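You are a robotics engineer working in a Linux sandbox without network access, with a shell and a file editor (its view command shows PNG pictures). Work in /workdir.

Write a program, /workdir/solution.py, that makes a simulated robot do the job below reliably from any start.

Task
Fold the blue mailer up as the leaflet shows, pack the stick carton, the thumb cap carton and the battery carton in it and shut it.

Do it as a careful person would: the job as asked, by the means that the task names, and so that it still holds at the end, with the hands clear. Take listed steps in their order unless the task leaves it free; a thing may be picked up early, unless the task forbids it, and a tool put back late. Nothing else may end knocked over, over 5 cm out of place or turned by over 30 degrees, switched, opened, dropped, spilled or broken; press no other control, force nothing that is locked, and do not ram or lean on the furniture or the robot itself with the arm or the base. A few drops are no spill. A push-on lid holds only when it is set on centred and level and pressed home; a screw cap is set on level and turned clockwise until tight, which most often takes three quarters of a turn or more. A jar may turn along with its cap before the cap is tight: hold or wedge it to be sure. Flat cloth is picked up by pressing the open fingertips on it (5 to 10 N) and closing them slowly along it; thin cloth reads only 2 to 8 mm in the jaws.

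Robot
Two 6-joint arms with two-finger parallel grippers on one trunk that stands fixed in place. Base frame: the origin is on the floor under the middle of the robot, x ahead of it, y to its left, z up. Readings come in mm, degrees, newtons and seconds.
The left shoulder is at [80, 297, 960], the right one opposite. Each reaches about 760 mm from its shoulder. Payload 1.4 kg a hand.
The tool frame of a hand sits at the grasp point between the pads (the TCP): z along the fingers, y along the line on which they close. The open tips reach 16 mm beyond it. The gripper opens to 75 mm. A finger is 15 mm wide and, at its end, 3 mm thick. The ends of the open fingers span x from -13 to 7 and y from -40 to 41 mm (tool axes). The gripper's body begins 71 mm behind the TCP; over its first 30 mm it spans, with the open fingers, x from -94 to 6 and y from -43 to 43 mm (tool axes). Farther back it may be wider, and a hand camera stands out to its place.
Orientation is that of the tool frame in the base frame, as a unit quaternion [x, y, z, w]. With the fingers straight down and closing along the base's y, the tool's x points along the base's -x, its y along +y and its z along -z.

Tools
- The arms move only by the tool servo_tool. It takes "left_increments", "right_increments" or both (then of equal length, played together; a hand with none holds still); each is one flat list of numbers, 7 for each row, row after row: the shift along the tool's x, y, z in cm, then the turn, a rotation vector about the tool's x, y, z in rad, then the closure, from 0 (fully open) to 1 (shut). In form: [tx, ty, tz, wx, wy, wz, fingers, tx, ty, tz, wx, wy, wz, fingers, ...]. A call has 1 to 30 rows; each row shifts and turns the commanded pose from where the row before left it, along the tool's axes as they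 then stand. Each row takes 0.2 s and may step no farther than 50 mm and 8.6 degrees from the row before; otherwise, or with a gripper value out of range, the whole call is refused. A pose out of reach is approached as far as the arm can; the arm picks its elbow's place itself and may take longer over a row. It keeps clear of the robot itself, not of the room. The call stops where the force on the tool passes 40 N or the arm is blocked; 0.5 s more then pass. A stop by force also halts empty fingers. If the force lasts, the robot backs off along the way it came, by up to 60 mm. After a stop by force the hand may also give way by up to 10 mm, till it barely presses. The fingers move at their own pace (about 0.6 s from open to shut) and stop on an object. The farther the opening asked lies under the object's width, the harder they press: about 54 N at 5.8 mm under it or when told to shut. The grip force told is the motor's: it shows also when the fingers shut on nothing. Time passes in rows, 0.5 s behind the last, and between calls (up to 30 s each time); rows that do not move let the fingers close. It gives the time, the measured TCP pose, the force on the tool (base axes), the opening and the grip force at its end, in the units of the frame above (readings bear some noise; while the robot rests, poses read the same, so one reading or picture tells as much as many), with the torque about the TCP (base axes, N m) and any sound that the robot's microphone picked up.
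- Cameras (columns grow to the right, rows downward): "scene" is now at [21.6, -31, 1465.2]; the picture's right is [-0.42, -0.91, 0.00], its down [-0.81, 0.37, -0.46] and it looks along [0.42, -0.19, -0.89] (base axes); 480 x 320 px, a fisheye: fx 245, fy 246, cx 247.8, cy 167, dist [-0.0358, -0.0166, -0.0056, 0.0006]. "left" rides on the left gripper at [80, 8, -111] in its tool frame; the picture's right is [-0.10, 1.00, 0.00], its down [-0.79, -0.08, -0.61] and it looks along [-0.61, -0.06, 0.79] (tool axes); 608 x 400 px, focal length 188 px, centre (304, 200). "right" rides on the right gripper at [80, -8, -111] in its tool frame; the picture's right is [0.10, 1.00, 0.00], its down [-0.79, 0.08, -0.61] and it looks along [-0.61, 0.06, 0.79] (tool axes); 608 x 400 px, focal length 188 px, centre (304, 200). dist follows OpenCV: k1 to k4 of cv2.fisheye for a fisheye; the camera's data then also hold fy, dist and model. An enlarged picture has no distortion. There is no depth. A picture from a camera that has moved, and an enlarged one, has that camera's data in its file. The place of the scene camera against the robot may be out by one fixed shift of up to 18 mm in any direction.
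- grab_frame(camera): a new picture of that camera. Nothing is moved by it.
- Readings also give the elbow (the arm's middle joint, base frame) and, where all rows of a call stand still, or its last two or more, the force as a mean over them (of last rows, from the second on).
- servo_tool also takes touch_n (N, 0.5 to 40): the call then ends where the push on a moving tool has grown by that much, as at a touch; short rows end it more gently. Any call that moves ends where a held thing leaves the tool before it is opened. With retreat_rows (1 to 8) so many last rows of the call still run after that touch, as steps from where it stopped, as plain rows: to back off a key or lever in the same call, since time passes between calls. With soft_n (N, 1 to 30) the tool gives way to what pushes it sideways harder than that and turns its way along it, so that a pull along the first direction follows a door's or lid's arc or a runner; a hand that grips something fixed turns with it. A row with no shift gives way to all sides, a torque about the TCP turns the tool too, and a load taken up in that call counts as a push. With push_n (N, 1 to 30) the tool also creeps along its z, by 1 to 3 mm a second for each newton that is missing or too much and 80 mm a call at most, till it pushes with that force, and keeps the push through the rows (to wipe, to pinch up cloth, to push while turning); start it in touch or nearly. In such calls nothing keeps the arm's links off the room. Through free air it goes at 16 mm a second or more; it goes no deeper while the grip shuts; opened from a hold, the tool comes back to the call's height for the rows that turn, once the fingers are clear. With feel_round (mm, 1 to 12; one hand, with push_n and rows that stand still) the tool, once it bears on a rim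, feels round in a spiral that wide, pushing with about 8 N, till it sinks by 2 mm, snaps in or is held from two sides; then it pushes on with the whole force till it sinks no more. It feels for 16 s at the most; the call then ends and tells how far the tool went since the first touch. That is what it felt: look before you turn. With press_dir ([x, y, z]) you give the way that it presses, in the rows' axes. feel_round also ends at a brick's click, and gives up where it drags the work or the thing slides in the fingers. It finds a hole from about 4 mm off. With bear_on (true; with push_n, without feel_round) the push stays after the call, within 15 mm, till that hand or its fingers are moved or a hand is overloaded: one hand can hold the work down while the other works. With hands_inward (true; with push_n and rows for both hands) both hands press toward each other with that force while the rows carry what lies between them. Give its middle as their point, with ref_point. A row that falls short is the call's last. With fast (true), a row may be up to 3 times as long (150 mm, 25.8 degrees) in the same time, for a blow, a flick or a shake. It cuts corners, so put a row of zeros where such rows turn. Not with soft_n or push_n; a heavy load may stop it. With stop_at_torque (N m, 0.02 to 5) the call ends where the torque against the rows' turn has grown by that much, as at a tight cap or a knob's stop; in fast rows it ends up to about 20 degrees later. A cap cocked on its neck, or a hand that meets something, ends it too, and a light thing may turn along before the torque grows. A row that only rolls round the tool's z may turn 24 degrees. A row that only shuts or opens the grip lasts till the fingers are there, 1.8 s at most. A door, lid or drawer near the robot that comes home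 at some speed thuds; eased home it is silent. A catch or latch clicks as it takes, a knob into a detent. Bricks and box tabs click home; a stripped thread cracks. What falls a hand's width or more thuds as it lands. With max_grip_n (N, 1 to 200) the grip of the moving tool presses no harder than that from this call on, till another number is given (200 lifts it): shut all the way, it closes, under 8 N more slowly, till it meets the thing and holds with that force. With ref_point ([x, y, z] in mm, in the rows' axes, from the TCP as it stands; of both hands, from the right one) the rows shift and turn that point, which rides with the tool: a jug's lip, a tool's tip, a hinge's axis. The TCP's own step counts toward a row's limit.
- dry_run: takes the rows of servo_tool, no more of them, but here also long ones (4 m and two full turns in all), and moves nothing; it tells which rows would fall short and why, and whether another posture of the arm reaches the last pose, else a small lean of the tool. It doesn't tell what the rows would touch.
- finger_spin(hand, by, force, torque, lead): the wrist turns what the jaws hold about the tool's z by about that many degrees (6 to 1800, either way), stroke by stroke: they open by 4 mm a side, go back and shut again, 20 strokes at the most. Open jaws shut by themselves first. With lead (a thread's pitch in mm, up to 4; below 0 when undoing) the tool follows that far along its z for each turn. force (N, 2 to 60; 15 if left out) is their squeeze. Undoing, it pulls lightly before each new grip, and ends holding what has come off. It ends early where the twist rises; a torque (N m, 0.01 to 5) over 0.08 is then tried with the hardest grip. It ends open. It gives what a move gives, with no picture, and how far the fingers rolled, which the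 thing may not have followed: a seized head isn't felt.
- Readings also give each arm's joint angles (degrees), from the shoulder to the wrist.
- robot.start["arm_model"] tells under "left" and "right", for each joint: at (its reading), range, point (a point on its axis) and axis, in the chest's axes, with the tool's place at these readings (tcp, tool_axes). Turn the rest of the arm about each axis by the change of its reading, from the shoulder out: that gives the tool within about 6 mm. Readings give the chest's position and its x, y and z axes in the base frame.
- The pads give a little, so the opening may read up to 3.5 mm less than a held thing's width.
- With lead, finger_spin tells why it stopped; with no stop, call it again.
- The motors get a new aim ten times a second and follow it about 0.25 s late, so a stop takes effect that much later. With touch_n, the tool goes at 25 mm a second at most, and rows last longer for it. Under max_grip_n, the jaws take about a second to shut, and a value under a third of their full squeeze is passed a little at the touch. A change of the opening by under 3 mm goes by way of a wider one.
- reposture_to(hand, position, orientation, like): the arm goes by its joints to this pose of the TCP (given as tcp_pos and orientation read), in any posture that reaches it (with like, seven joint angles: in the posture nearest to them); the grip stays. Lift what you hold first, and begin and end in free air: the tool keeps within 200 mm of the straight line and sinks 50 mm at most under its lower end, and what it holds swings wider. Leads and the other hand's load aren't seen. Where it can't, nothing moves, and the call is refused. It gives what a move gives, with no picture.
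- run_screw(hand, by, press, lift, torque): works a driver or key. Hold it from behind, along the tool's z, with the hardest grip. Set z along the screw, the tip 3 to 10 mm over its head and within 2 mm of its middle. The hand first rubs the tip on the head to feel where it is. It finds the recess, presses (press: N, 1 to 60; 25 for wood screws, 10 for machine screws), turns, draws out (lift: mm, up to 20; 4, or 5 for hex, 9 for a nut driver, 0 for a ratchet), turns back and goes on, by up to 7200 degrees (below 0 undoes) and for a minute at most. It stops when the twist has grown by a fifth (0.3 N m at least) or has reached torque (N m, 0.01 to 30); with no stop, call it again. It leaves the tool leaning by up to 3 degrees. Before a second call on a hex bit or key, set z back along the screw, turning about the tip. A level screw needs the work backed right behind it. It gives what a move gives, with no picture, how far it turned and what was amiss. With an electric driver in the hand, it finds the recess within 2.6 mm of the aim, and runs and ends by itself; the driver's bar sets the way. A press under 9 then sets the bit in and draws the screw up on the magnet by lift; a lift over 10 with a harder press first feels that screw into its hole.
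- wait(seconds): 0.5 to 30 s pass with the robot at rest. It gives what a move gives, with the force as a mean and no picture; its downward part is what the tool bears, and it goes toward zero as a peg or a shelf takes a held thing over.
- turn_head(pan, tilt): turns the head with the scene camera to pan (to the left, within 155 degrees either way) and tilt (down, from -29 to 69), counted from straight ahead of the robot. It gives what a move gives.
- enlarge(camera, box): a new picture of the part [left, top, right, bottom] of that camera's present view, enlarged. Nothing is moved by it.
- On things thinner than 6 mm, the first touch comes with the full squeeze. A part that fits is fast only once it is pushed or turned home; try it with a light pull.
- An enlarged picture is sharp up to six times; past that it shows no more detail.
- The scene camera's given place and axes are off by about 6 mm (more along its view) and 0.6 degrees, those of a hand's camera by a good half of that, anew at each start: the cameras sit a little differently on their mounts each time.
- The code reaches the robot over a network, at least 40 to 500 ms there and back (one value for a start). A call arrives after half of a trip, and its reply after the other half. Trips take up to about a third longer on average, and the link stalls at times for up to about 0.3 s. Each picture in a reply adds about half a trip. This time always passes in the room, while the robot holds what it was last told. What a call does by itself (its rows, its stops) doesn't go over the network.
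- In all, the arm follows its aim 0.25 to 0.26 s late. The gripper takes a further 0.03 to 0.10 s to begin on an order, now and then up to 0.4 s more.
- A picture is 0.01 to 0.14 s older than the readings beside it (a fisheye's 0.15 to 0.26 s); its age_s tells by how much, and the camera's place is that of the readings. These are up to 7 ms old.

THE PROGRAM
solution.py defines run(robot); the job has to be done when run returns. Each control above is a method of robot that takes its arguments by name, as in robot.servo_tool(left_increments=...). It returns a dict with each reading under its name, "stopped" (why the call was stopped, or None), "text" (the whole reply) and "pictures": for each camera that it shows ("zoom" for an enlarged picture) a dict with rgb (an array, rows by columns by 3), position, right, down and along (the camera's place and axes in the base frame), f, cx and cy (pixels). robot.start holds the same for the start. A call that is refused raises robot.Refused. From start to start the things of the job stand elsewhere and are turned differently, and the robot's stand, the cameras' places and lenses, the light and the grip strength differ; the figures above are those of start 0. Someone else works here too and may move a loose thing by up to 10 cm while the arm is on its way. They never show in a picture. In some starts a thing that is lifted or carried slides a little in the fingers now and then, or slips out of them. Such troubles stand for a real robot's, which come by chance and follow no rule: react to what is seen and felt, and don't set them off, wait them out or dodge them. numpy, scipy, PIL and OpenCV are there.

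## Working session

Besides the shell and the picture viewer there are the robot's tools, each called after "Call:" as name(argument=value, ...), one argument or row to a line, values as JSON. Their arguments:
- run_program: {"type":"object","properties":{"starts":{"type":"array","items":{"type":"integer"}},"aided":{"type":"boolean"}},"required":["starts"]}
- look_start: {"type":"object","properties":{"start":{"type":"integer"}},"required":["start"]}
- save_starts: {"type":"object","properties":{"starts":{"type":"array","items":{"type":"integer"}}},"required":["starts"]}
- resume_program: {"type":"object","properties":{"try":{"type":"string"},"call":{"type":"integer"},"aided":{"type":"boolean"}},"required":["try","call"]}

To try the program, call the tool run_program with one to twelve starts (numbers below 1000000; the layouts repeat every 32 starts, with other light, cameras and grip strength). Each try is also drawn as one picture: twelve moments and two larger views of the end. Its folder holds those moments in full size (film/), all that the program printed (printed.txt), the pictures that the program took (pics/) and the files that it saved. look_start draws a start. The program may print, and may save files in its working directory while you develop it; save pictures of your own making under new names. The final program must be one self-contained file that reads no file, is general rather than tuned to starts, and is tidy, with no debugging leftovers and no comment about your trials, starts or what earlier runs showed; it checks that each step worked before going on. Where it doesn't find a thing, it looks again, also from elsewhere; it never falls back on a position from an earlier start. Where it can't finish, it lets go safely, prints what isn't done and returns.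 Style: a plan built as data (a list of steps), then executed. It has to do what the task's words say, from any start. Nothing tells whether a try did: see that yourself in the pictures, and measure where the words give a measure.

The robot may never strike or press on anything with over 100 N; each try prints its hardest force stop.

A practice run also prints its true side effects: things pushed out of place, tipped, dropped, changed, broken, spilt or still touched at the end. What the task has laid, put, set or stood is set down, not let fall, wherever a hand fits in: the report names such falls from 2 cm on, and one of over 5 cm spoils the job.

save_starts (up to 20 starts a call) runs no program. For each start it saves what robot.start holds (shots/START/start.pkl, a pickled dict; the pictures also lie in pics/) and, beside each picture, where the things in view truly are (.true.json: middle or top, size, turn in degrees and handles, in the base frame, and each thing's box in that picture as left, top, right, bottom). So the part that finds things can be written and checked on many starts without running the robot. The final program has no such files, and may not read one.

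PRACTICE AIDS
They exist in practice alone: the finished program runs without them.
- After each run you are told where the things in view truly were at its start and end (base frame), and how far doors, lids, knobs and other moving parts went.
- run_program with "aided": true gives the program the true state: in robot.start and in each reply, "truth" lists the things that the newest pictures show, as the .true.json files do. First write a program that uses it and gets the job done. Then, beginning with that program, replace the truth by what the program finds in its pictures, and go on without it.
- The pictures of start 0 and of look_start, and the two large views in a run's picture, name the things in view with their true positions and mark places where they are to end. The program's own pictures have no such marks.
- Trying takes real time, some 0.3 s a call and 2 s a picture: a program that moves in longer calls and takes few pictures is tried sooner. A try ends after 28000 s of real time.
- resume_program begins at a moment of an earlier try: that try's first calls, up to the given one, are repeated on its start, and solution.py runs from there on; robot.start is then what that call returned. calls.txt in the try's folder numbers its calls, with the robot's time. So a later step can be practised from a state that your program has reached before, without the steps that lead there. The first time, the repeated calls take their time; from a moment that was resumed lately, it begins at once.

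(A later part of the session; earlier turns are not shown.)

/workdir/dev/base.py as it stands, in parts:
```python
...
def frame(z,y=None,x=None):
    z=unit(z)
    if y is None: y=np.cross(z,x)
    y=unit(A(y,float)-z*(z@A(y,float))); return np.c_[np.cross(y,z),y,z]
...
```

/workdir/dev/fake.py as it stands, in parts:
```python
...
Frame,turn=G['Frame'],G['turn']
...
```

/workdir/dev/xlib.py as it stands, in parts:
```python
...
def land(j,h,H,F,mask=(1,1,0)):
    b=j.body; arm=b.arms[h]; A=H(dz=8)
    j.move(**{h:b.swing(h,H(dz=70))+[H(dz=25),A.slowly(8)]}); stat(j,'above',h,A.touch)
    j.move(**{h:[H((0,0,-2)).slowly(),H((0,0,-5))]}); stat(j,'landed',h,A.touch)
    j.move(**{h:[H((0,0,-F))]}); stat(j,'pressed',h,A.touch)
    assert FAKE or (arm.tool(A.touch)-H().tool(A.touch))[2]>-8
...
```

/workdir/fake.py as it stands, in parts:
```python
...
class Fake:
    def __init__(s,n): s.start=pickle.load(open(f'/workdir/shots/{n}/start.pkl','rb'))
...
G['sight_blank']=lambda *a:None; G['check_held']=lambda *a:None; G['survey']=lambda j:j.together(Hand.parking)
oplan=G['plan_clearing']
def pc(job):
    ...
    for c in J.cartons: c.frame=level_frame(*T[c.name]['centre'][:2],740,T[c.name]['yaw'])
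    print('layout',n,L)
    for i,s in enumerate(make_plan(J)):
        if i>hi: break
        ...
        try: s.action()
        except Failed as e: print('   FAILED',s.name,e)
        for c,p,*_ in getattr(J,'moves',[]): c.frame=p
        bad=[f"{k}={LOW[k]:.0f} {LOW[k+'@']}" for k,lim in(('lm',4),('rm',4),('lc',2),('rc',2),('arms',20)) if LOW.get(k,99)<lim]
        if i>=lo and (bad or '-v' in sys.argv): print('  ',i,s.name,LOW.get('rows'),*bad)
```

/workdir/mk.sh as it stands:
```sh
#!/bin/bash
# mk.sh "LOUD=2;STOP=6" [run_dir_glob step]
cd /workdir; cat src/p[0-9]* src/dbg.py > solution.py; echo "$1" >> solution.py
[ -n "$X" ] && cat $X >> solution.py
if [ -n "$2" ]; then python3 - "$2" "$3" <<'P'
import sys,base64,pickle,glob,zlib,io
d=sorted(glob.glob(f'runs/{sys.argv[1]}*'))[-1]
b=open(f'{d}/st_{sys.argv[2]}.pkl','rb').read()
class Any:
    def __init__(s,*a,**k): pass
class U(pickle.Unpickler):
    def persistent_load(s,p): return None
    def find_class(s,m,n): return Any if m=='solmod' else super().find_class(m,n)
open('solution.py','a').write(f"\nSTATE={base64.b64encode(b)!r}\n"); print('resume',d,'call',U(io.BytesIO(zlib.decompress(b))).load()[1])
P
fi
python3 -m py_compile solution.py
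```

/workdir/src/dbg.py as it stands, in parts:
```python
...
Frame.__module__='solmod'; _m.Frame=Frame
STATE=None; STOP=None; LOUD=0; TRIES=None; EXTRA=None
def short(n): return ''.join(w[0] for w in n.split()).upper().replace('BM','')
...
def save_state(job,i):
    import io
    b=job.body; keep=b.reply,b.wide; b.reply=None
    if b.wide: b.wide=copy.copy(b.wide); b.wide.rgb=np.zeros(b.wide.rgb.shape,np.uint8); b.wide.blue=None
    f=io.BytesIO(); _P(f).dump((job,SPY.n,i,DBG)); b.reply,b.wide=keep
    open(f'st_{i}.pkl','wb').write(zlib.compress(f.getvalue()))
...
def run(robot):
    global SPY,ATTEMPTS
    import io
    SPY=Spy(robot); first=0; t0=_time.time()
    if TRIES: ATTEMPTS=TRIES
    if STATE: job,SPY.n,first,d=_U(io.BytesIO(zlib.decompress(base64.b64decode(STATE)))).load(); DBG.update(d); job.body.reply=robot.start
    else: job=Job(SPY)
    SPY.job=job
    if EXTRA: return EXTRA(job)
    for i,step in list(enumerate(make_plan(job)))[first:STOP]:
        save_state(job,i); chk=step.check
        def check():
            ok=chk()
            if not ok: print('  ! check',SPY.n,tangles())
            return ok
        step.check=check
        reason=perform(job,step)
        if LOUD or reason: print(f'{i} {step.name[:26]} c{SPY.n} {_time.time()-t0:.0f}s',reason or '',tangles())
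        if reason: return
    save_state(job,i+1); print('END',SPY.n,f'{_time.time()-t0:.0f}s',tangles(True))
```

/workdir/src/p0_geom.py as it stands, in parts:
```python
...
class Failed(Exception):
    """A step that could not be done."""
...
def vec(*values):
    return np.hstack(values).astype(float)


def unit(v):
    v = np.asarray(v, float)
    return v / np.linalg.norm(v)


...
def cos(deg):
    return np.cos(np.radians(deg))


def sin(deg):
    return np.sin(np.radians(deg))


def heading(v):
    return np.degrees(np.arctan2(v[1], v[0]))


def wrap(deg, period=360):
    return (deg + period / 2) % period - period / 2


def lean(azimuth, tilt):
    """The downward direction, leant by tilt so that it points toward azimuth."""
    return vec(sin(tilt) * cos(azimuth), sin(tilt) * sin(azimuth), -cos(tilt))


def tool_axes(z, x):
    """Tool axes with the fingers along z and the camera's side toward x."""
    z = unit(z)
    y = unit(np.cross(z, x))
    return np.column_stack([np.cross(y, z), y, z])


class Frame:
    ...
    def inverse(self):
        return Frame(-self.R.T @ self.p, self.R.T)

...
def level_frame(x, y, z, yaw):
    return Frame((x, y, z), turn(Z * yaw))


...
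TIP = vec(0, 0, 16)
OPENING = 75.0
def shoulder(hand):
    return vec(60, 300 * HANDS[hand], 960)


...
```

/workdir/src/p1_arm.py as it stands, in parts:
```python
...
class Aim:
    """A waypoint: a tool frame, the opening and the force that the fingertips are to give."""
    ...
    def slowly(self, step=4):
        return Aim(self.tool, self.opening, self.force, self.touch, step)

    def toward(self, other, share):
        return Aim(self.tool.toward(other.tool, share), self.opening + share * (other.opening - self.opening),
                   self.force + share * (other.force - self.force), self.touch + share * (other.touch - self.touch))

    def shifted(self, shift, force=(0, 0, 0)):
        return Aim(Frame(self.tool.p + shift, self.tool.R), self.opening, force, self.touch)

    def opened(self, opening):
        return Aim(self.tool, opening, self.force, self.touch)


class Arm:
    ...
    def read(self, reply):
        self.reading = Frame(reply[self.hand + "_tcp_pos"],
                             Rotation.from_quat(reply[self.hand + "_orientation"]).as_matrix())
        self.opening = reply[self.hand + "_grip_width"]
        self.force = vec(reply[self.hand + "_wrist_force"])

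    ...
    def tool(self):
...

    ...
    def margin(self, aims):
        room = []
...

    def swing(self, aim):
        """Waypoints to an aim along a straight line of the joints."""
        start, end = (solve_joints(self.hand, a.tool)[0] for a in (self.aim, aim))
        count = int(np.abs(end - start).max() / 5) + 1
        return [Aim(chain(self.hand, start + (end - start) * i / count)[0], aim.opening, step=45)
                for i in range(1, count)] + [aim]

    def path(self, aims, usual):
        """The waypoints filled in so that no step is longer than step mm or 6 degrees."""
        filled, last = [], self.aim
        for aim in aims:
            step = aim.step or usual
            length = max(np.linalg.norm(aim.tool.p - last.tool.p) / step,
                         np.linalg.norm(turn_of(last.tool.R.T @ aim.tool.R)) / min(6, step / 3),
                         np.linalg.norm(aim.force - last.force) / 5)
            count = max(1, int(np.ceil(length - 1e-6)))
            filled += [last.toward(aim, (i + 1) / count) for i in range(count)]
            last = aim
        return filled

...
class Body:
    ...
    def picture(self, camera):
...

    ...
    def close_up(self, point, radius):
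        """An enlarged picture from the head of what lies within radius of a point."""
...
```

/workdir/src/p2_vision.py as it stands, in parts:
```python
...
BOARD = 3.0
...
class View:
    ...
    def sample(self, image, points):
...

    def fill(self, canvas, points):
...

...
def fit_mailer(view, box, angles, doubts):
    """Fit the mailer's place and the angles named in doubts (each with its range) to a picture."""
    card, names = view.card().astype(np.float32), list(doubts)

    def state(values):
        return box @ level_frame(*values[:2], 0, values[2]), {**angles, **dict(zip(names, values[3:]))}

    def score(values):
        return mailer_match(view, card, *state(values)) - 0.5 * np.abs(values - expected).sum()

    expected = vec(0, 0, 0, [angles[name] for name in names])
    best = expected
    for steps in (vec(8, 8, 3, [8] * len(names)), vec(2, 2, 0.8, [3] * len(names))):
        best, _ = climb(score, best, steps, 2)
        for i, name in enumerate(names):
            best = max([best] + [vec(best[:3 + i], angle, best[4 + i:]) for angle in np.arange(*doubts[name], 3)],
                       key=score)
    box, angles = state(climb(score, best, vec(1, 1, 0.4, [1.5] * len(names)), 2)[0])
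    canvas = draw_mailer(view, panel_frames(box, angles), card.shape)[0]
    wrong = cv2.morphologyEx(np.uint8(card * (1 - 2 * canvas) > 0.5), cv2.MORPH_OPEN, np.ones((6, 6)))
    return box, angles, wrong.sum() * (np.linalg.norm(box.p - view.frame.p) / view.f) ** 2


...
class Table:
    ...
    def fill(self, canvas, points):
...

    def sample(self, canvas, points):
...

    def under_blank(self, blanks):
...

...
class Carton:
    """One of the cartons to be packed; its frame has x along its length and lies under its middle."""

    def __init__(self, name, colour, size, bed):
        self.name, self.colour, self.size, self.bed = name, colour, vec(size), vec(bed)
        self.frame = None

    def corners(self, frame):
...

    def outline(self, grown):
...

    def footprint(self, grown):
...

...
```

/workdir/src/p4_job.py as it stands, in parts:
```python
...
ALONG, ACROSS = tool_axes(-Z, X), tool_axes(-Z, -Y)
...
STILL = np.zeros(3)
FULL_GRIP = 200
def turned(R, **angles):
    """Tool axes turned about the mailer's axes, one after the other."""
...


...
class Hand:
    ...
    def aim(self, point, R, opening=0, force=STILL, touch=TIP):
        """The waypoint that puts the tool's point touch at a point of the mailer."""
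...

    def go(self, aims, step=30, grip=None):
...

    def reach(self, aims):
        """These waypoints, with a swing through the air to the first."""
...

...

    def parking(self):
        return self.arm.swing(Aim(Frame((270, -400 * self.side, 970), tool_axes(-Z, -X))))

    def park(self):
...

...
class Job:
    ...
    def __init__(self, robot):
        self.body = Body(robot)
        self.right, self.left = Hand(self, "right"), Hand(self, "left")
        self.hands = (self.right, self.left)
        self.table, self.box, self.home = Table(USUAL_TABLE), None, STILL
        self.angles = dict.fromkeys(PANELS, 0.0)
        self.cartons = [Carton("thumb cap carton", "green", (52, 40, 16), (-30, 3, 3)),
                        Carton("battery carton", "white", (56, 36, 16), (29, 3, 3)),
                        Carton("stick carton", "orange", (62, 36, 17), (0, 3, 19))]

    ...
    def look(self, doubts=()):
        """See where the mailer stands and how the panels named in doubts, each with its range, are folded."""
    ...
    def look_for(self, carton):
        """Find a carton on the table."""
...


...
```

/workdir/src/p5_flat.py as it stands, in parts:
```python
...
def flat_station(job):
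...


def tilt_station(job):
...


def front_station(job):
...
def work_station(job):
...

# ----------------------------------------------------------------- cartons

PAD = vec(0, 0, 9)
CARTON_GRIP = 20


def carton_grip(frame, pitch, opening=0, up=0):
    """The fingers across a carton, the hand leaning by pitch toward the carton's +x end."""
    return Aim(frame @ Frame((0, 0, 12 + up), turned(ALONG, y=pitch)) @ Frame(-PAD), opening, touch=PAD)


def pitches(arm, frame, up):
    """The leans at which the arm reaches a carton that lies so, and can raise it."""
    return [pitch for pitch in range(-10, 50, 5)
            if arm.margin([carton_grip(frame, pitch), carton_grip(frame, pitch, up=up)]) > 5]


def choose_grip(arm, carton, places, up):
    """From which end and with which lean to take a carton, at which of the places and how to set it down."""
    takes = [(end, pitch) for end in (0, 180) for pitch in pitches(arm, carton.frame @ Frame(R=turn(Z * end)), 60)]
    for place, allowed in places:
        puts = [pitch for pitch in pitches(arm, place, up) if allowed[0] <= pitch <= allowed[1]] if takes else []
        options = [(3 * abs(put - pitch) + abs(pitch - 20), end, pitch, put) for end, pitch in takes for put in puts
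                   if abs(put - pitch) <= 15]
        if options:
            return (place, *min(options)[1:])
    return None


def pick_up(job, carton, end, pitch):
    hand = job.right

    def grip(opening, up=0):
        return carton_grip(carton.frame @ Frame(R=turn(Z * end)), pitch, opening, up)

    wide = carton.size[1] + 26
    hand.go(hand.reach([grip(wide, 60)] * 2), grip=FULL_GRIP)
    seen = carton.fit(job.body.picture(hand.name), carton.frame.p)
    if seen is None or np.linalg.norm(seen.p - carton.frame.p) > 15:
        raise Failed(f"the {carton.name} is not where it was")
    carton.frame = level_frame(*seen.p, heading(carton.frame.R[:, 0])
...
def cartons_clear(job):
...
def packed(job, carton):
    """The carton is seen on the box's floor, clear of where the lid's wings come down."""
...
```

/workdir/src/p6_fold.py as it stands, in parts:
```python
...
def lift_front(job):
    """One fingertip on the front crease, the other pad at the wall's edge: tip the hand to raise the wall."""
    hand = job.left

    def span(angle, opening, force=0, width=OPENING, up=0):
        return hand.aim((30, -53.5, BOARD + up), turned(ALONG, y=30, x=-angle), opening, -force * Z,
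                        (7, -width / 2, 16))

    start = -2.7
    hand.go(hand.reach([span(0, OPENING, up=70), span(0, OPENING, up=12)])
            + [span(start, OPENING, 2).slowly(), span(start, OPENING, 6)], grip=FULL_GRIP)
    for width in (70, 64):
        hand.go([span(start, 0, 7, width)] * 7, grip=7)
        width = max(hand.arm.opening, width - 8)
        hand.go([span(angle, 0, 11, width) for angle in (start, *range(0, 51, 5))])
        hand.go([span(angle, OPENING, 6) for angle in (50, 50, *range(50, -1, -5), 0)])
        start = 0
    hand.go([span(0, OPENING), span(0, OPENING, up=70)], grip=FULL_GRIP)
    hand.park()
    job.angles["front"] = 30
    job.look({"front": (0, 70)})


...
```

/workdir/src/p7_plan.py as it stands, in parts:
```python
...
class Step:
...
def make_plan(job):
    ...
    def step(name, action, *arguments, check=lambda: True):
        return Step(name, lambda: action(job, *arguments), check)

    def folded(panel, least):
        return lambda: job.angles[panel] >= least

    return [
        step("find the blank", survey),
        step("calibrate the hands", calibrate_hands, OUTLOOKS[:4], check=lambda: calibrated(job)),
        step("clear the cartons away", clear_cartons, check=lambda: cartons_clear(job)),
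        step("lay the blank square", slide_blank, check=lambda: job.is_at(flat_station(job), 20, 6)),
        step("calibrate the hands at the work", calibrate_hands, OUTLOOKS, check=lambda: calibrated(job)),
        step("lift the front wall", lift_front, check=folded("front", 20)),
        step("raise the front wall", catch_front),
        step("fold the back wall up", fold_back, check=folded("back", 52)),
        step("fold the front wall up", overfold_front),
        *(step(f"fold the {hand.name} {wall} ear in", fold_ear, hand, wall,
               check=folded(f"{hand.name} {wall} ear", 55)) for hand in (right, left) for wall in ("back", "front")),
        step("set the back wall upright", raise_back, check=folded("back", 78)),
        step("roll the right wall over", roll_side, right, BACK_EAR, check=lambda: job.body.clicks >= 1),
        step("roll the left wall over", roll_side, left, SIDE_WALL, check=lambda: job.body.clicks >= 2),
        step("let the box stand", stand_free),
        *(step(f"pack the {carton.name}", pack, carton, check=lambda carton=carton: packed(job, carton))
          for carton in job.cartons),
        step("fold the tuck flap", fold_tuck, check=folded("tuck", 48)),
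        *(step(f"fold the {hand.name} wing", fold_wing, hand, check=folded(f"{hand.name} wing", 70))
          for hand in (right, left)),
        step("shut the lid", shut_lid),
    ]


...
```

```bash
cd /workdir; python3 - <<'E'
p='/workdir/src/p4_job.py'; s=open(p).read()
s=s.replace('''    def parking(self):''','''    def land(self, aim):
        """Set the fingertips down at an aim, and again with a correction while they miss it."""
        correction = STILL
        for _ in range(4):
            light = aim.shifted(correction)
            self.go([self.arm.aim.shifted(STILL), light.shifted(Z * 10), light.shifted(Z * -1.5).slowly(),
                     light.shifted(STILL, aim.force)])
            miss = (self.arm.tool(aim.touch) - aim.tool(aim.touch)) * (1, 1, 0)
            if np.abs(miss @ self.job.box.R / (4, 2, 1)).max() < 1:
                return
            correction = correction - 0.8 * miss

    def parking(self):''')
s=s.replace('''self.cartons = [Carton("thumb cap carton", "green", (52, 40, 16), (-30, 3, 3)),
                        Carton("battery carton", "white", (56, 36, 16), (29, 3, 3)),
                        Carton("stick carton", "orange", (62, 36, 17), (0, 3, 19))]''','''self.cartons = [Carton("stick carton", "orange", (62, 36, 17)),
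                        Carton("thumb cap carton", "green", (52, 40, 16)),
                        Carton("battery carton", "white", (56, 36, 16))]
        self.packed, self.work_area = [], None''')
open(p,'w').write(s)
p='/workdir/src/p2_vision.py'; s=open(p).read()
s=s.replace('''def __init__(self, name, colour, size, bed):
        self.name, self.colour, self.size, self.bed = name, colour, vec(size), vec(bed)
        self.frame = None''','''def __init__(self, name, colour, size):
        self.name, self.colour, self.size, self.frame = name, colour, vec(size), None''')
s=s.replace('''    wrong = cv2.morphologyEx(np.uint8(card * (1 - 2 * canvas) > 0.5), cv2.MORPH_OPEN, np.ones((6, 6)))
''','''    near = cv2.dilate(canvas, np.ones((41, 41)))
    wrong = cv2.morphologyEx(np.uint8(near * card * (1 - 2 * canvas) > 0.5), cv2.MORPH_OPEN, np.ones((6, 6)))
''')
open(p,'w').write(s)
p='/workdir/src/p1_arm.py'; s=open(p).read()
s=s.replace("count = int(np.abs(end - start).max() / 5) + 1","count = int(np.abs(end - start).max() / 6) + 1")
s=s.replace("/ min(6, step / 3),","/ (step / 5.5 if step > 33 else min(6, step / 3)),")
open(p,'w').write(s)
p='/workdir/src/p6_fold.py'; s=open(p).read()
s=s.replace('''    hand.go(hand.reach([span(0, OPENING, up=70), span(0, OPENING, up=12)])
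            + [span(start, OPENING, 2).slowly(), span(start, OPENING, 6)], grip=FULL_GRIP)
''','''    hand.go(hand.reach([span(start, OPENING, up=70), span(start, OPENING, up=12)]), grip=FULL_GRIP)
    hand.land(span(start, OPENING, 6))
''').replace("(30, -53.5, BOARD + up)","(30, -54, BOARD + up)")
open(p,'w').write(s)
p='/workdir/src/p7_plan.py'; s=open(p).read()
s=s.replace('''        *(step(f"pack the {carton.name}", pack, carton, check=lambda carton=carton: packed(job, carton))
          for carton in job.cartons),''','''        *(step(f"pack the {number} carton", pack, bed) for number, bed in zip(("first", "second", "third"), BEDS)),''')
s=s.replace('clear_cartons, check=lambda: cartons_clear(job))','clear_cartons)')
open(p,'w').write(s)
p='/workdir/src/p5_flat.py'; s=open(p).read()
s=s[:s.index('# ----------------------------------------------------------------- cartons')]+'''# ----------------------------------------------------------------- cartons

PAD = vec(0, 0, 9)
CARTON_GRIP = 20
BEDS = (vec(-33, 2, 3), vec(32, 2, 3), vec(0, 2, 20))


def distance(point):
    return np.linalg.norm((point - shoulder("right"))[:2])


def carton_grip(frame, pitch, opening=0, up=0):
    """The fingers across a carton, the hand leaning by pitch toward the carton's +x end."""
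    return Aim(frame @ Frame((0, 0, 12 + up), turned(ALONG, y=pitch)) @ Frame(-PAD), opening, touch=PAD)


def pitches(arm, frame, up):
    """The leans at which the arm reaches a carton that lies so, and can raise it."""
    return [pitch for pitch in (*range(-10, 45, 5), 44, 47)
            if arm.margin([carton_grip(frame, pitch), carton_grip(frame, pitch, up=up)]) > 5]


def grips(arm, frame):
    """The ways of taking a carton that lies so: by which of its ends the hand stands, and its lean."""
    return [(end, pitch) for end in (0, 180) for pitch in pitches(arm, frame @ Frame(R=turn(Z * end)), 50)]


def choose_grip(takes, puts):
    """The best pair of a way of taking and a lean for setting down; they may differ a little."""
    options = [(3 * abs(put - pitch) + abs(pitch - 20), end, pitch, put) for end, pitch in takes for put in puts
               if abs(put - pitch) <= 17]
    return min(options)[1:] if options else None


def pick_up(job, carton, end, pitch):
    hand = job.right

    def grip(opening, up=0):
        return carton_grip(carton.frame @ Frame(R=turn(Z * end)), pitch, opening, up)

    wide = carton.size[1] + 26
    hand.go(hand.reach([grip(wide, 50)] * 2), grip=FULL_GRIP)
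    look_again(job, carton)
    hand.go([grip(wide, 25), grip(wide).slowly(8)])
    hand.go([grip(0)] * 6 + [grip(0, 40).slowly(15)], grip=CARTON_GRIP)
    check_held(hand, carton)


def look_again(job, carton):
    """See with the hand's camera that the carton still lies where it did."""
    seen = carton.fit(job.body.picture("right"), carton.frame.p)
    if seen is None or np.linalg.norm(seen.p - carton.frame.p) > 15:
        raise Failed(f"the {carton.name} is not where it was")
    carton.frame = level_frame(*seen.p, heading(carton.frame.R[:, 0])
                               + wrap(heading(seen.R[:, 0]) - heading(carton.frame.R[:, 0]), 180))


def check_held(hand, carton):
    if abs(hand.arm.opening - carton.size[1]) > 6:
        raise Failed(f"the {carton.name} is not in the fingers")


def work_area(job):
    """The cells of the table that the blank or a low hand will pass over."""
    stations = [job.box, flat_station(job), tilt_station(job)]
    area = job.table.under_blank([a.toward(b, share) for a, b in zip(stations, stations[1:])
                                  for share in np.linspace(0, 1, 30)])
    for station in (tilt_station(job), front_station(job), work_station(job)):
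        job.table.fill(area, station([(0, -110, 0), (340, -110, 0), (340, 62, 0), (0, 62, 0)]))
    return cv2.dilate(area, cv2.getStructuringElement(cv2.MORPH_ELLIPSE, (7, 7)))


def overlaps(job, area, carton, frame, grown=(0, 0)):
    return job.table.sample(area, frame(carton.footprint(grown))).any()


def under_others(job, carton):
    area = np.zeros(job.table.SHAPE, np.uint8)
    for other in job.cartons:
        if other is not carton and other not in job.packed:
            job.table.fill(area, other.frame(other.outline((6, 6))))
    return area


def carry_aside(job, carton, within=np.inf):
    """Carry a carton to the nearest place out of the work's way; False if there is none to be reached."""
    hand, table = job.right, job.table
    takes, taken, barred = grips(hand.arm, carton.frame), under_others(job, carton), job.work_area | 1 - table.top
    spots = [vec(x, y, table.height) for x in np.arange(table.front + 40, 720, 6)
             for y in np.arange(table.right + 24, table.right + 200, 12)]
    for place in (level_frame(*spot, 180) for spot in sorted(spots, key=distance) if distance(spot) < within):
        if takes and not overlaps(job, barred, carton, place) and not overlaps(job, taken, carton, place, (0, 16)):
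            choice = choose_grip(takes, pitches(hand.arm, place, 45))
            if choice:
                break
    else:
        return False
    end, pitch, put = choice
    pick_up(job, carton, end, pitch)
    hand.go(hand.reach([carton_grip(place, put, up=45)]))
    check_held(hand, carton)
    down, wide = carton_grip(place, put, up=carton.size[0] / 2 * sin(abs(put - pitch))), carton.size[1] + 14
    hand.go([down.shifted(Z * 10), down.slowly(), down.shifted(STILL, -Z)])
    hand.go([down.opened(wide)] * 3 + [carton_grip(place, put, wide, 50)], grip=FULL_GRIP)
    carton.frame = place
    return True


def draw_near(job, carton, mailer):
    """Press a fingertip on a carton that lies too far off to be gripped, and slide it nearer; False if not."""
    hand, start = job.right, carton.frame
    out = heading(start.p - shoulder("right"))
    barred = under_others(job, carton) | mailer | 1 - job.table.top
    shifts = [length * vec(cos(out + aside), sin(out + aside), 0) for length in range(-50, -160, -15)
              for aside in (0, 15, -15, 30, -30, 45, 60)]
    for shift in shifts:
        if grips(hand.arm, Frame(start.p + 0.75 * shift, start.R)) and not any(
                overlaps(job, barred, carton, Frame(start.p + share * shift, start.R)) for share in (0.4, 0.7, 1)):
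            break
    else:
        return False

    def touching(tilt, share=0.0, force=0, up=0):
        R = tool_axes(lean(out, tilt), lean(out - 90, 90))
        point = carton.frame.p + 10 * unit(shift) + share * shift + Z * (carton.size[2] + up)
        return Aim(Frame(point, R) @ Frame(-TIP), 0, force * (0.4 * unit(shift) * (share > 0) - Z))

    tilt = next((tilt for tilt in range(30, 64, 3) if hand.arm.margin([touching(tilt), touching(tilt, up=40)]) > 4), 0)
    if not tilt:
        return False
    hand.go(hand.reach([touching(tilt, up=40)] * 2))
    look_again(job, carton)
    hand.go([touching(tilt, up=10), touching(tilt).slowly(), touching(tilt, 0, 4)]
            + [touching(tilt, share, 4).slowly(10) for share in (0.05, 1)]
            + [touching(tilt, 1)] * 2 + [touching(tilt, 1, up=50)])
    return True


def find_cartons(job):
    """The cartons that are not packed yet, as they lie now, the nearest first."""
    job.right.park()
    cartons = [carton for carton in job.cartons if carton not in job.packed]
    for carton in cartons:
        job.look_for(carton)
    return sorted(cartons, key=lambda carton: distance(carton.frame.p))


def clear_cartons(job):
    """Move the cartons that are in the work's way to the side of the table."""
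    job.work_area = work_area(job)
    core = cv2.erode(job.work_area, np.ones((5, 5)))
    for _ in range(6):
        cartons = find_cartons(job)
        misplaced = [carton for carton in cartons if overlaps(job, core, carton, carton.frame)]
        if not misplaced:
            return
        blank = job.table.under_blank([job.box])
        if not (sum(carry_aside(job, carton) for carton in misplaced)
                or any(draw_near(job, carton, blank) for carton in misplaced if not grips(job.right.arm, carton.frame))
                or any(carry_aside(job, carton, distance(carton.frame.p) - 10) for carton in cartons)):
            break
    raise Failed("there is no room for the cartons")


def pack(job, bed):
    """Set the nearest carton down on a bed in the box, and see that it lies there."""
    hand = job.right
    for _ in range(4):
        carton = find_cartons(job)[0]
        job.look()
        place, height = job.box @ Frame(bed), 92 - bed[2]
        takes = grips(hand.arm, carton.frame)
        choice = choose_grip(takes, [pitch for pitch in pitches(hand.arm, place, height) if 15 <= pitch <= 30])
        if choice:
            break
        box = np.zeros(job.table.SHAPE, np.uint8)
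        job.table.fill(box, job.box([(-110, -70, 0), (110, -70, 0), (110, 70, 0), (-110, 70, 0)]))
        if not (carry_aside(job, carton) or draw_near(job, carton, box)):
            break
    if not choice:
        raise Failed(f"the {carton.name} is out of reach")
    end, pitch, put = choice
    pick_up(job, carton, end, pitch)
    over = carton_grip(place, put, up=height)
    beside = over.shifted(job.box.R @ vec(150, -10, 0))
    hand.go(hand.reach([beside, over]))
    check_held(hand, carton)
    down, wide = carton_grip(place, put, up=2), carton.size[1] + 7
    hand.go([down.shifted(Z * 15).slowly(12), down.slowly()])
    hand.go([down.opened(wide)] * 3 + [over.opened(wide).slowly(12), beside.opened(wide)], grip=FULL_GRIP)
    hand.park()
    seen = carton.fit(job.body.close_up(place.p, 130), place.p)
    if seen is None or (np.abs(job.box.inverse()(carton.corners(seen))[:, :2]) > (74, 52)).any():
        raise Failed(f"the {carton.name} is not on its bed")
    job.packed.append(carton)


'''
open(p,'w').write(s)
p='/workdir/fake.py'; s=open(p).read()
a=s.index("oplan=G['plan_clearing']"); b=s.index("args=[")
s=s[:a]+'''def wrapf(name):
    o=G[name]
    def f(job,c,*a):
        p=c.frame.p.copy(); r=o(job,c,*a)
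        if r and name=='draw_near': t=job.right.arm.aim.tool(TIP); d=unit((t-p)*(1,1,0)); c.frame=Frame(vec((t-10*d)[:2],740),c.frame.R)
        if r: J.log.append(f"{name[0]}:{c.colour[0]}{tuple(c.frame.p[:2].astype(int).tolist())}")
        return r
    G[name]=f
wrapf('carry_aside'); wrapf('draw_near')
def fit(c,v,n): return c.frame if np.linalg.norm(n-c.frame.p)<1 else level_frame(*n,-90)
Carton.fit=fit
'''+s[b:]
s=s.replace("    print('layout',n,L)\n","    J.log=[]\n").replace("        for c,p,*_ in getattr(J,'moves',[]): c.frame=p\n","        if i in(2,16): J.log.append('|')\n").replace("print('   FAILED',s.name,e)","print(n,'FAILED',s.name,e)").replace("print('  ',i,s.name","print(n,i,s.name")+"    print(n,*J.log)\n"
open(p,'w').write(s)
E
time python3 fake.py 2>&1 | cut -c1-200
```

```text
0 c:o(500, -224) c:w(494, -164) | | d:g(551, -104)
1 c:g(590, -140) c:w(620, -68) c:o(500, -140) | |
2 c:o(500, -254) | |
3 c:w(498, -214) c:g(516, -142) c:o(570, -214) | |
4 c:o(514, -168) d:g(567, -77) c:g(580, -168) d:w(610, 11) c:w(646, -168) | |
5 c:w(502, -208) c:g(502, -136) c:o(574, -208) | |
6 c:o(526, -206) c:g(532, -134) c:w(598, -206) | |
7 c:w(496, -174) c:o(568, -174) c:g(604, -102) | |
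8 c:w(494, -156) c:g(560, -156) c:o(626, -156) | |
9 c:o(508, -168) c:w(574, -168) d:g(575, -29) c:g(640, -168) | |
10 c:o(512, -88) c:w(584, -88) d:g(564, 22) c:g(650, -88) | |
11 c:o(502, -300) c:w(496, -228) | |
12 c:o(622, -206) c:w(496, -206) | |
13 c:g(494, -156) c:w(560, -156) d:o(437, -19) c:o(632, -156) | |
14 c:g(492, -192) c:w(498, -120) c:o(558, -216) | |
15 c:o(500, -212) | |
16 c:w(588, -270) | | d:o(609, -187)
17 c:w(514, -108) d:o(567, -3) c:o(586, -108) | |
18 FAILED clear the cartons away there is no room for the cartons
18 5 lift the front wall 114 lm=-4 [-32. -65.  43.] q[ 18.  72.  54.  92.  49. -76.]
18 6 raise the front wall 83 rm=0 [ 61. 106. 120.] q[ 30.  72.  15.  72.  61. -56.]
18 7 fold the back wall up 114 rm=0 [ 63. 177. 117.] q[ 30.  71.  19.  70.  63. -55.]
18 FAILED pack the third carton the thumb cap carton is out of reach
18 20 fold the tuck flap 102 rm=0 [ 94.  52. 266.] q[ 25.  47.  30.  88.  63. -62.]
18 c:o(586, -94) | | d:w(585, -68)
19 c:o(500, -304) c:g(494, -232) | |
20 c:g(496, -142) c:o(562, -142) c:w(634, -142) | |
21 c:w(494, -174) c:g(560, -174) c:o(614, -102) | |
22 c:o(586, -244) | |
23 | | d:g(585, -138)
24 | |
25 c:g(496, -206) c:o(562, -206) | |
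26 c:o(502, -202) c:w(574, -202) | |
27 c:o(498, -100) c:g(672, -88) | |
28 c:w(496, -296) c:o(538, -236) c:g(562, -308) | |
29 c:w(608, -240) c:o(608, -156) | |
30 c:o(502, -116) c:w(574, -116) c:g(640, -116) | |
31 c:o(502, -158) c:g(574, -158) c:w(616, -86) | |
real	1m54.161s
user	1m52.871s
sys	0m0.263s
```

```bash
cd /workdir; python3 - <<'E'
p='/workdir/src/dbg.py'; s=open(p).read()
s=s.replace("STATE=None; STOP=None;","""_out=open('log.txt','w'); _print=print
def print(*a,**k):
    _print(*a,**k,file=_out); _out.flush()
STATE=None; STOP=None;""")
s=s.replace("        if reason: return\n","        if reason: _print(i,step.name,reason); return\n").replace("    save_state(job,i+1); print(","    _print('END'); save_state(job,i+1); print(")
open(p,'w').write(s)
E
./mk.sh "LOUD=2;TRIES=1"
```

```text
(no output)
```

Call:
run_program(
  starts=[11,4,14,21],
  aided=true,
)

```text
start 11: the program ran to its end; ended at 243 s after 110 calls; force stops 0; side effects: none; picture: runs/079_start11/film.png
truly, at the start (base frame, mm): blue mailer middle [407.0, 59.0, 741.0], turned -83.0 degrees; stick carton middle [381.0, -243.0, 748.0], turned 163.0 degrees; blue mailer inside top [411.0, 59.0, 743.0], turned -83.0 degrees; thumb cap carton middle [583.0, -174.0, 748.0], turned 2.0 degrees; battery carton middle [354.0, -139.0, 748.0], turned -106.0 degrees; blue mailer front wall middle [321.0, 48.0, 741.0], turned to 0.0 degrees (shut 90.0, open 0.0); blue mailer right front ear middle [336.0, -59.0, 741.0], turned to -0.0 degrees (shut 90.0, open 0.0); blue mailer left front ear middle [308.0, 155.0, 741.0], turned to -0.0 degrees (shut 90.0, open 0.0); blue mailer right inner wall middle [432.0, -140.0, 741.0], turned to -0.0 degrees (shut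 90.0, open 0.0); blue mailer right wall top middle [428.0, -103.0, 741.0], turned to -0.0 degrees (shut 90.0, open 0.0); blue mailer right outer wall middle [423.0, -64.0, 741.0], turned to -0.0 degrees (shut 90.0, open 0.0); blue mailer left outer wall middle [391.0, 182.0, 741.0], turned to -0.0 degrees (shut 90.0, open 0.0); blue mailer left wall top middle [386.0, 220.0, 741.0], turned to -0.0 degrees (shut 90.0, open 0.0); blue mailer back wall middle [493.0, 70.0, 741.0], turned to -0.0 degrees (shut 90.0, open 0.0); blue mailer right back ear middle [505.0, -37.0, 741.0], turned to 0.0 degrees (shut 90.0, open 0.0); blue mailer left inner wall middle [381.0, 258.0, 741.0], turned to -0.0 degrees (shut 90.0, open 0.0)
truly, at the end (base frame, mm): blue mailer middle [372.0, 52.0, 742.0], turned -88.0 degrees; stick carton middle [497.0, -291.0, 748.0], turned 179.0 degrees; blue mailer inside top [376.0, 52.0, 743.0], turned -88.0 degrees; thumb cap carton middle [583.0, -174.0, 748.0], turned 2.0 degrees; battery carton middle [493.0, -233.0, 748.0], turned 179.0 degrees; yellow lead middle [401.0, 374.0, 743.0]; black lead middle [401.0, 468.0, 743.0]; blue mailer left inner wall middle [364.0, 252.0, 742.0], turned to 0.0 degrees (shut 90.0, open 0.0); yellow plug middle [473.0, 397.0, 746.0], turned -90.0 degrees; black plug middle [470.0, 445.0, 746.0], turned -90.0 degrees; yellow plug middle [473.0, 351.0, 746.0], turned -90.0 degrees; black plug middle [470.0, 491.0, 746.0], turned -90.0 degrees; blue mailer left wall top middle [366.0, 215.0, 742.0], turned to 0.0 degrees (shut 90.0, open 0.0); red plug middle [473.0, 539.0, 746.0], turned -90.0 degrees; blue mailer left outer wall middle [367.0, 176.0, 742.0], turned to 0.0 degrees (shut 90.0, open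 0.0); blue mailer left front ear middle [282.0, 156.0, 742.0], turned to 0.2 degrees (shut 90.0, open 0.0)
truly, parts that move: blue mailer front wall turns from 90 (shut) to 0 (open) degrees: 0 at the start, 0 to 0.4 on the way, 0 at the end; blue mailer right front ear turns from 90 (shut) to 0 (open) degrees: -0 at the start, -0 to 0.1 on the way, 0.1 at the end; blue mailer left front ear turns from 90 (shut) to 0 (open) degrees: -0 at the start, -0 to 0.2 on the way, 0.2 at the end; blue mailer right inner wall turns from 90 (shut) to 0 (open) degrees: -0 at the start, -0 to -0 on the way, 0 at the end; blue mailer right wall top turns from 90 (shut) to 0 (open) degrees: -0 at the start, -0 to 0.1 on the way, 0.1 at the end; blue mailer right outer wall turns from 90 (shut) to 0 (open) degrees: -0 at the start, -0 to -0 on the way, -0 at the end; blue mailer left outer wall turns from 90 (shut) to 0 (open) degrees: -0 at the start, -0 to 0.1 on the way, 0 at the end; blue mailer left wall top turns from 90 (shut) to 0 (open) degrees: -0 at the start, -0 to -0 on the way, 0 at the end
5 lift the front wall its check failed

start 4: the program ran to its end; ended at 181 s after 102 calls; force stops 0; side effects: none; picture: runs/079_start4/film.png
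truly, at the start (base frame, mm): blue mailer middle [454.0, 231.0, 741.0], turned -76.0 degrees; stick carton middle [505.0, -78.0, 748.0], turned 29.0 degrees; blue mailer inside top [458.0, 232.0, 743.0], turned -76.0 degrees; thumb cap carton middle [641.0, -45.0, 748.0], turned 89.0 degrees; battery carton middle [654.0, 36.0, 748.0], turned 28.0 degrees; blue mailer left front ear middle [345.0, 314.0, 741.0], turned to -0.0 degrees (shut 90.0, open 0.0); blue mailer front wall middle [371.0, 210.0, 741.0], turned to 0.0 degrees (shut 90.0, open 0.0); blue mailer left outer wall middle [424.0, 351.0, 741.0], turned to -0.0 degrees (shut 90.0, open 0.0); blue mailer left wall top middle [414.0, 389.0, 741.0], turned to -0.0 degrees (shut 90.0, open 0.0); blue mailer left inner wall middle [405.0, 426.0, 741.0], turned to -0.0 degrees (shut 90.0, open 0.0); blue mailer left back ear middle [511.0, 357.0, 741.0], turned to 0.0 degrees (shut 90.0, open 0.0); blue mailer right front ear middle [398.0, 106.0, 741.0], turned to -0.0 degrees (shut 90.0, open 0.0); blue mailer back wall middle [539.0, 253.0, 741.0], turned to -0.0 degrees (shut 90.0, open 0.0); blue mailer right outer wall middle [485.0, 111.0, 741.0], turned to -0.0 degrees (shut 90.0, open 0.0); blue mailer right back ear middle [564.0, 148.0, 741.0], turned to 0.0 degrees (shut 90.0, open 0.0); blue mailer right wall top middle [495.0, 74.0, 741.0], turned to -0.0 degrees (shut 90.0, open 0.0)
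truly, at the end (base frame, mm): blue mailer middle [454.0, 231.0, 741.0], turned -76.0 degrees; stick carton middle [520.0, -149.0, 748.0], turned 1.0 degrees; blue mailer inside top [458.0, 232.0, 743.0], turned -76.0 degrees; thumb cap carton middle [589.0, -150.0, 748.0], turned 1.0 degrees; battery carton middle [651.0, -150.0, 748.0], turned 1.0 degrees; blue mailer left front ear middle [345.0, 314.0, 741.0], turned to -0.0 degrees (shut 90.0, open 0.0); blue mailer left inner wall middle [405.0, 426.0, 741.0], turned to -0.0 degrees (shut 90.0, open 0.0); blue mailer left wall top middle [414.0, 389.0, 741.0], turned to -0.0 degrees (shut 90.0, open 0.0); blue mailer left outer wall middle [424.0, 351.0, 741.0], turned to -0.0 degrees (shut 90.0, open 0.0); yellow lead middle [452.0, 524.0, 743.0]; blue mailer front wall middle [371.0, 210.0, 741.0], turned to 0.0 degrees (shut 90.0, open 0.0); blue mailer left back ear middle [511.0, 357.0, 741.0], turned to 0.0 degrees (shut 90.0, open 0.0); yellow plug middle [523.0, 501.0, 746.0], turned -90.0 degrees; black lead middle [451.0, 618.0, 743.0]; blue mailer back wall middle [539.0, 253.0, 741.0], turned to -0.0 degrees (shut 90.0, open 0.0); blue mailer left lid wing middle [595.0, 374.0, 741.0], turned to 0.0 degrees (shut 90.0, open 0.0)
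truly, parts that move: blue mailer left front ear turns from 90 (shut) to 0 (open) degrees: -0 at the start, -0 to -0 on the way, -0 at the end; blue mailer front wall turns from 90 (shut) to 0 (open) degrees: 0 at the start, 0 to 0 on the way, 0 at the end; blue mailer left outer wall turns from 90 (shut) to 0 (open) degrees: -0 at the start, -0 to -0 on the way, -0 at the end; blue mailer left wall top turns from 90 (shut) to 0 (open) degrees: -0 at the start, -0 to -0 on the way, -0 at the end; blue mailer left inner wall turns from 90 (shut) to 0 (open) degrees: -0 at the start, -0 to -0 on the way, -0 at the end; blue mailer left back ear turns from 90 (shut) to 0 (open) degrees: 0 at the start, 0 to 0 on the way, 0 at the end; blue mailer right front ear turns from 90 (shut) to 0 (open) degrees: -0 at the start, -0 to -0 on the way, -0 at the end; blue mailer back wall turns from 90 (shut) to 0 (open) degrees: -0 at the start, -0 to -0 on the way, -0 at the end
2 clear the cartons away there is no room for the cartons

start 14: the program ran to its end; ended at 90 s after 39 calls; force stops 0; side effects: none; picture: runs/079_start14/film.png
truly, at the start (base frame, mm): blue mailer middle [451.0, 189.0, 741.0], turned -123.0 degrees; stick carton middle [427.0, -62.0, 748.0], turned 102.0 degrees; blue mailer inside top [455.0, 187.0, 743.0], turned -123.0 degrees; thumb cap carton middle [353.0, -97.0, 748.0], turned 117.0 degrees; battery carton middle [432.0, -161.0, 748.0], turned 2.0 degrees; blue mailer front wall middle [379.0, 236.0, 741.0], turned to 0.0 degrees (shut 90.0, open 0.0); blue mailer right front ear middle [321.0, 145.0, 741.0], turned to -0.0 degrees (shut 90.0, open 0.0); blue mailer right outer wall middle [384.0, 85.0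, 741.0], turned to -0.0 degrees (shut 90.0, open 0.0); blue mailer right inner wall middle [342.0, 20.0, 741.0], turned to -0.0 degrees (shut 90.0, open 0.0); blue mailer right wall top middle [363.0, 52.0, 741.0], turned to -0.0 degrees (shut 90.0, open 0.0); blue mailer left front ear middle [438.0, 326.0, 741.0], turned to -0.0 degrees (shut 90.0, open 0.0); blue mailer back wall middle [525.0, 142.0, 741.0], turned to -0.0 degrees (shut 90.0, open 0.0); blue mailer right back ear middle [465.0, 52.0, 741.0], turned to 0.0 degrees (shut 90.0, open 0.0); blue mailer left outer wall middle [519.0, 293.0, 741.0], turned to -0.0 degrees (shut 90.0, open 0.0); blue mailer left wall top middle [540.0, 326.0, 741.0], turned to -0.0 degrees (shut 90.0, open 0.0); blue mailer left back ear middle [582.0, 233.0, 741.0], turned to 0.0 degrees (shut 90.0, open 0.0)
truly, at the end (base frame, mm): blue mailer middle [451.0, 189.0, 741.0], turned -123.0 degrees; stick carton middle [427.0, -62.0, 748.0], turned 102.0 degrees; blue mailer inside top [455.0, 187.0, 743.0], turned -123.0 degrees; thumb cap carton middle [328.0, -193.0, 748.0], turned 107.0 degrees; battery carton middle [432.0, -161.0, 748.0], turned 2.0 degrees; yellow lead middle [401.0, 474.0, 743.0]; blue mailer left front ear middle [438.0, 326.0, 741.0], turned to -0.0 degrees (shut 90.0, open 0.0); black lead middle [401.0, 568.0, 743.0]; blue mailer front wall middle [379.0, 236.0, 741.0], turned to 0.0 degrees (shut 90.0, open 0.0); blue mailer left outer wall middle [519.0, 293.0, 741.0], turned to -0.0 degrees (shut 90.0, open 0.0); blue mailer right front ear middle [321.0, 145.0, 741.0], turned to -0.0 degrees (shut 90.0, open 0.0); blue mailer left wall top middle [540.0, 326.0, 741.0], turned to -0.0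 degrees (shut 90.0, open 0.0); blue mailer left inner wall middle [561.0, 357.0, 741.0], turned to -0.0 degrees (shut 90.0, open 0.0)
truly, parts that move: blue mailer front wall turns from 90 (shut) to 0 (open) degrees: 0 at the start, 0 to 0 on the way, 0 at the end; blue mailer right front ear turns from 90 (shut) to 0 (open) degrees: -0 at the start, -0 to -0 on the way, -0 at the end; blue mailer right outer wall turns from 90 (shut) to 0 (open) degrees: -0 at the start, -0 to -0 on the way, -0 at the end; blue mailer right inner wall turns from 90 (shut) to 0 (open) degrees: -0 at the start, -0 to -0 on the way, -0 at the end; blue mailer right wall top turns from 90 (shut) to 0 (open) degrees: -0 at the start, -0 to -0 on the way, -0 at the end; blue mailer left front ear turns from 90 (shut) to 0 (open) degrees: -0 at the start, -0 to -0 on the way, -0 at the end; blue mailer back wall turns from 90 (shut) to 0 (open) degrees: -0 at the start, -0 to -0 on the way, -0 at the end; blue mailer right back ear turns from 90 (shut) to 0 (open) degrees: 0 at the start, 0 to 0 on the way, 0 at the end
2 clear the cartons away the thumb cap carton is not where it was

start 21: the program ran to its end; ended at 229 s after 105 calls; force stops 0; side effects: none; picture: runs/079_start21/film.png
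truly, at the start (base frame, mm): blue mailer middle [283.0, 149.0, 741.0], turned -88.0 degrees; stick carton middle [270.0, -143.0, 748.0], turned 121.0 degrees; blue mailer inside top [287.0, 150.0, 743.0], turned -88.0 degrees; thumb cap carton middle [556.0, -120.0, 748.0], turned 6.0 degrees; battery carton middle [453.0, -123.0, 748.0], turned 61.0 degrees; blue mailer back wall middle [370.0, 153.0, 741.0], turned to -0.0 degrees (shut 90.0, open 0.0); blue mailer front wall middle [196.0, 146.0, 741.0], turned to -0.0 degrees (shut 90.0, open 0.0); blue mailer left outer wall middle [277.0, 273.0, 741.0], turned to -0.0 degrees (shut 90.0, open 0.0); blue mailer left back ear middle [364.0, 261.0, 741.0], turned to 0.0 degrees (shut 90.0, open 0.0); blue mailer right outer wall middle [288.0, 25.0, 741.0], turned to -0.0 degrees (shut 90.0, open 0.0); blue mailer right back ear middle [373.0, 45.0, 741.0], turned to 0.0 degrees (shut 90.0, open 0.0); blue mailer left front ear middle [193.0, 253.0, 741.0], turned to -0.0 degrees (shut 90.0, open 0.0); blue mailer right front ear middle [202.0, 38.0, 741.0], turned to -0.0 degrees (shut 90.0, open 0.0); blue mailer left wall top middle [276.0, 312.0, 741.0], turned to -0.0 degrees (shut 90.0, open 0.0); blue mailer lid middle [455.0, 157.0, 741.0], turned to -0.0 degrees (shut 90.0, open 0.0); blue mailer right wall top middle [290.0, -13.0, 741.0], turned to -0.0 degrees (shut 90.0, open 0.0)
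truly, at the end (base frame, mm): blue mailer middle [360.0, 57.0, 742.0], turned -89.0 degrees; stick carton middle [616.0, -144.0, 748.0], turned 0.0 degrees; blue mailer inside top [364.0, 57.0, 743.0], turned -89.0 degrees; thumb cap carton middle [556.0, -120.0, 748.0], turned 6.0 degrees; battery carton middle [618.0, -74.0, 748.0], turned 0.0 degrees; yellow lead middle [302.0, 524.0, 743.0]; yellow plug middle [373.0, 501.0, 746.0], turned -90.0 degrees; yellow plug middle [373.0, 547.0, 746.0], turned -90.0 degrees; blue mailer left inner wall middle [358.0, 257.0, 742.0], turned to 0.0 degrees (shut 90.0, open 0.0); black plug middle [370.0, 595.0, 746.0], turned -90.0 degrees; black lead middle [301.0, 618.0, 743.0]; blue mailer left wall top middle [359.0, 219.0, 742.0], turned to 0.1 degrees (shut 90.0, open 0.0); black plug middle [370.0, 641.0, 746.0], turned -90.0 degrees; blue mailer right inner wall middle [362.0, -144.0, 742.0], turned to 0.0 degrees (shut 90.0, open 0.0); blue mailer left outer wall middle [359.0, 181.0, 742.0], turned to 0.0 degrees (shut 90.0, open 0.0); blue mailer left front ear middle [274.0, 163.0, 742.0], turned to 0.2 degrees (shut 90.0, open 0.0)
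truly, parts that move: blue mailer back wall turns from 90 (shut) to 0 (open) degrees: -0 at the start, -0 to -0 on the way, -0 at the end; blue mailer front wall turns from 90 (shut) to 0 (open) degrees: -0 at the start, -0 to 0.1 on the way, 0 at the end; blue mailer left outer wall turns from 90 (shut) to 0 (open) degrees: -0 at the start, -0 to 0.1 on the way, 0 at the end; blue mailer left back ear turns from 90 (shut) to 0 (open) degrees: 0 at the start, 0 to 0.1 on the way, 0.1 at the end; blue mailer right outer wall turns from 90 (shut) to 0 (open) degrees: -0 at the start, -0 to -0 on the way, -0 at the end; blue mailer right back ear turns from 90 (shut) to 0 (open) degrees: 0 at the start, 0 to 0.1 on the way, 0.1 at the end; blue mailer left front ear turns from 90 (shut) to 0 (open) degrees: -0 at the start, -0 to 0.2 on the way, 0.2 at the end; blue mailer right front ear turns from 90 (shut) to 0 (open) degrees: -0 at the start, -0 to -0 on the way, 0 at the end
5 lift the front wall its check failed
```

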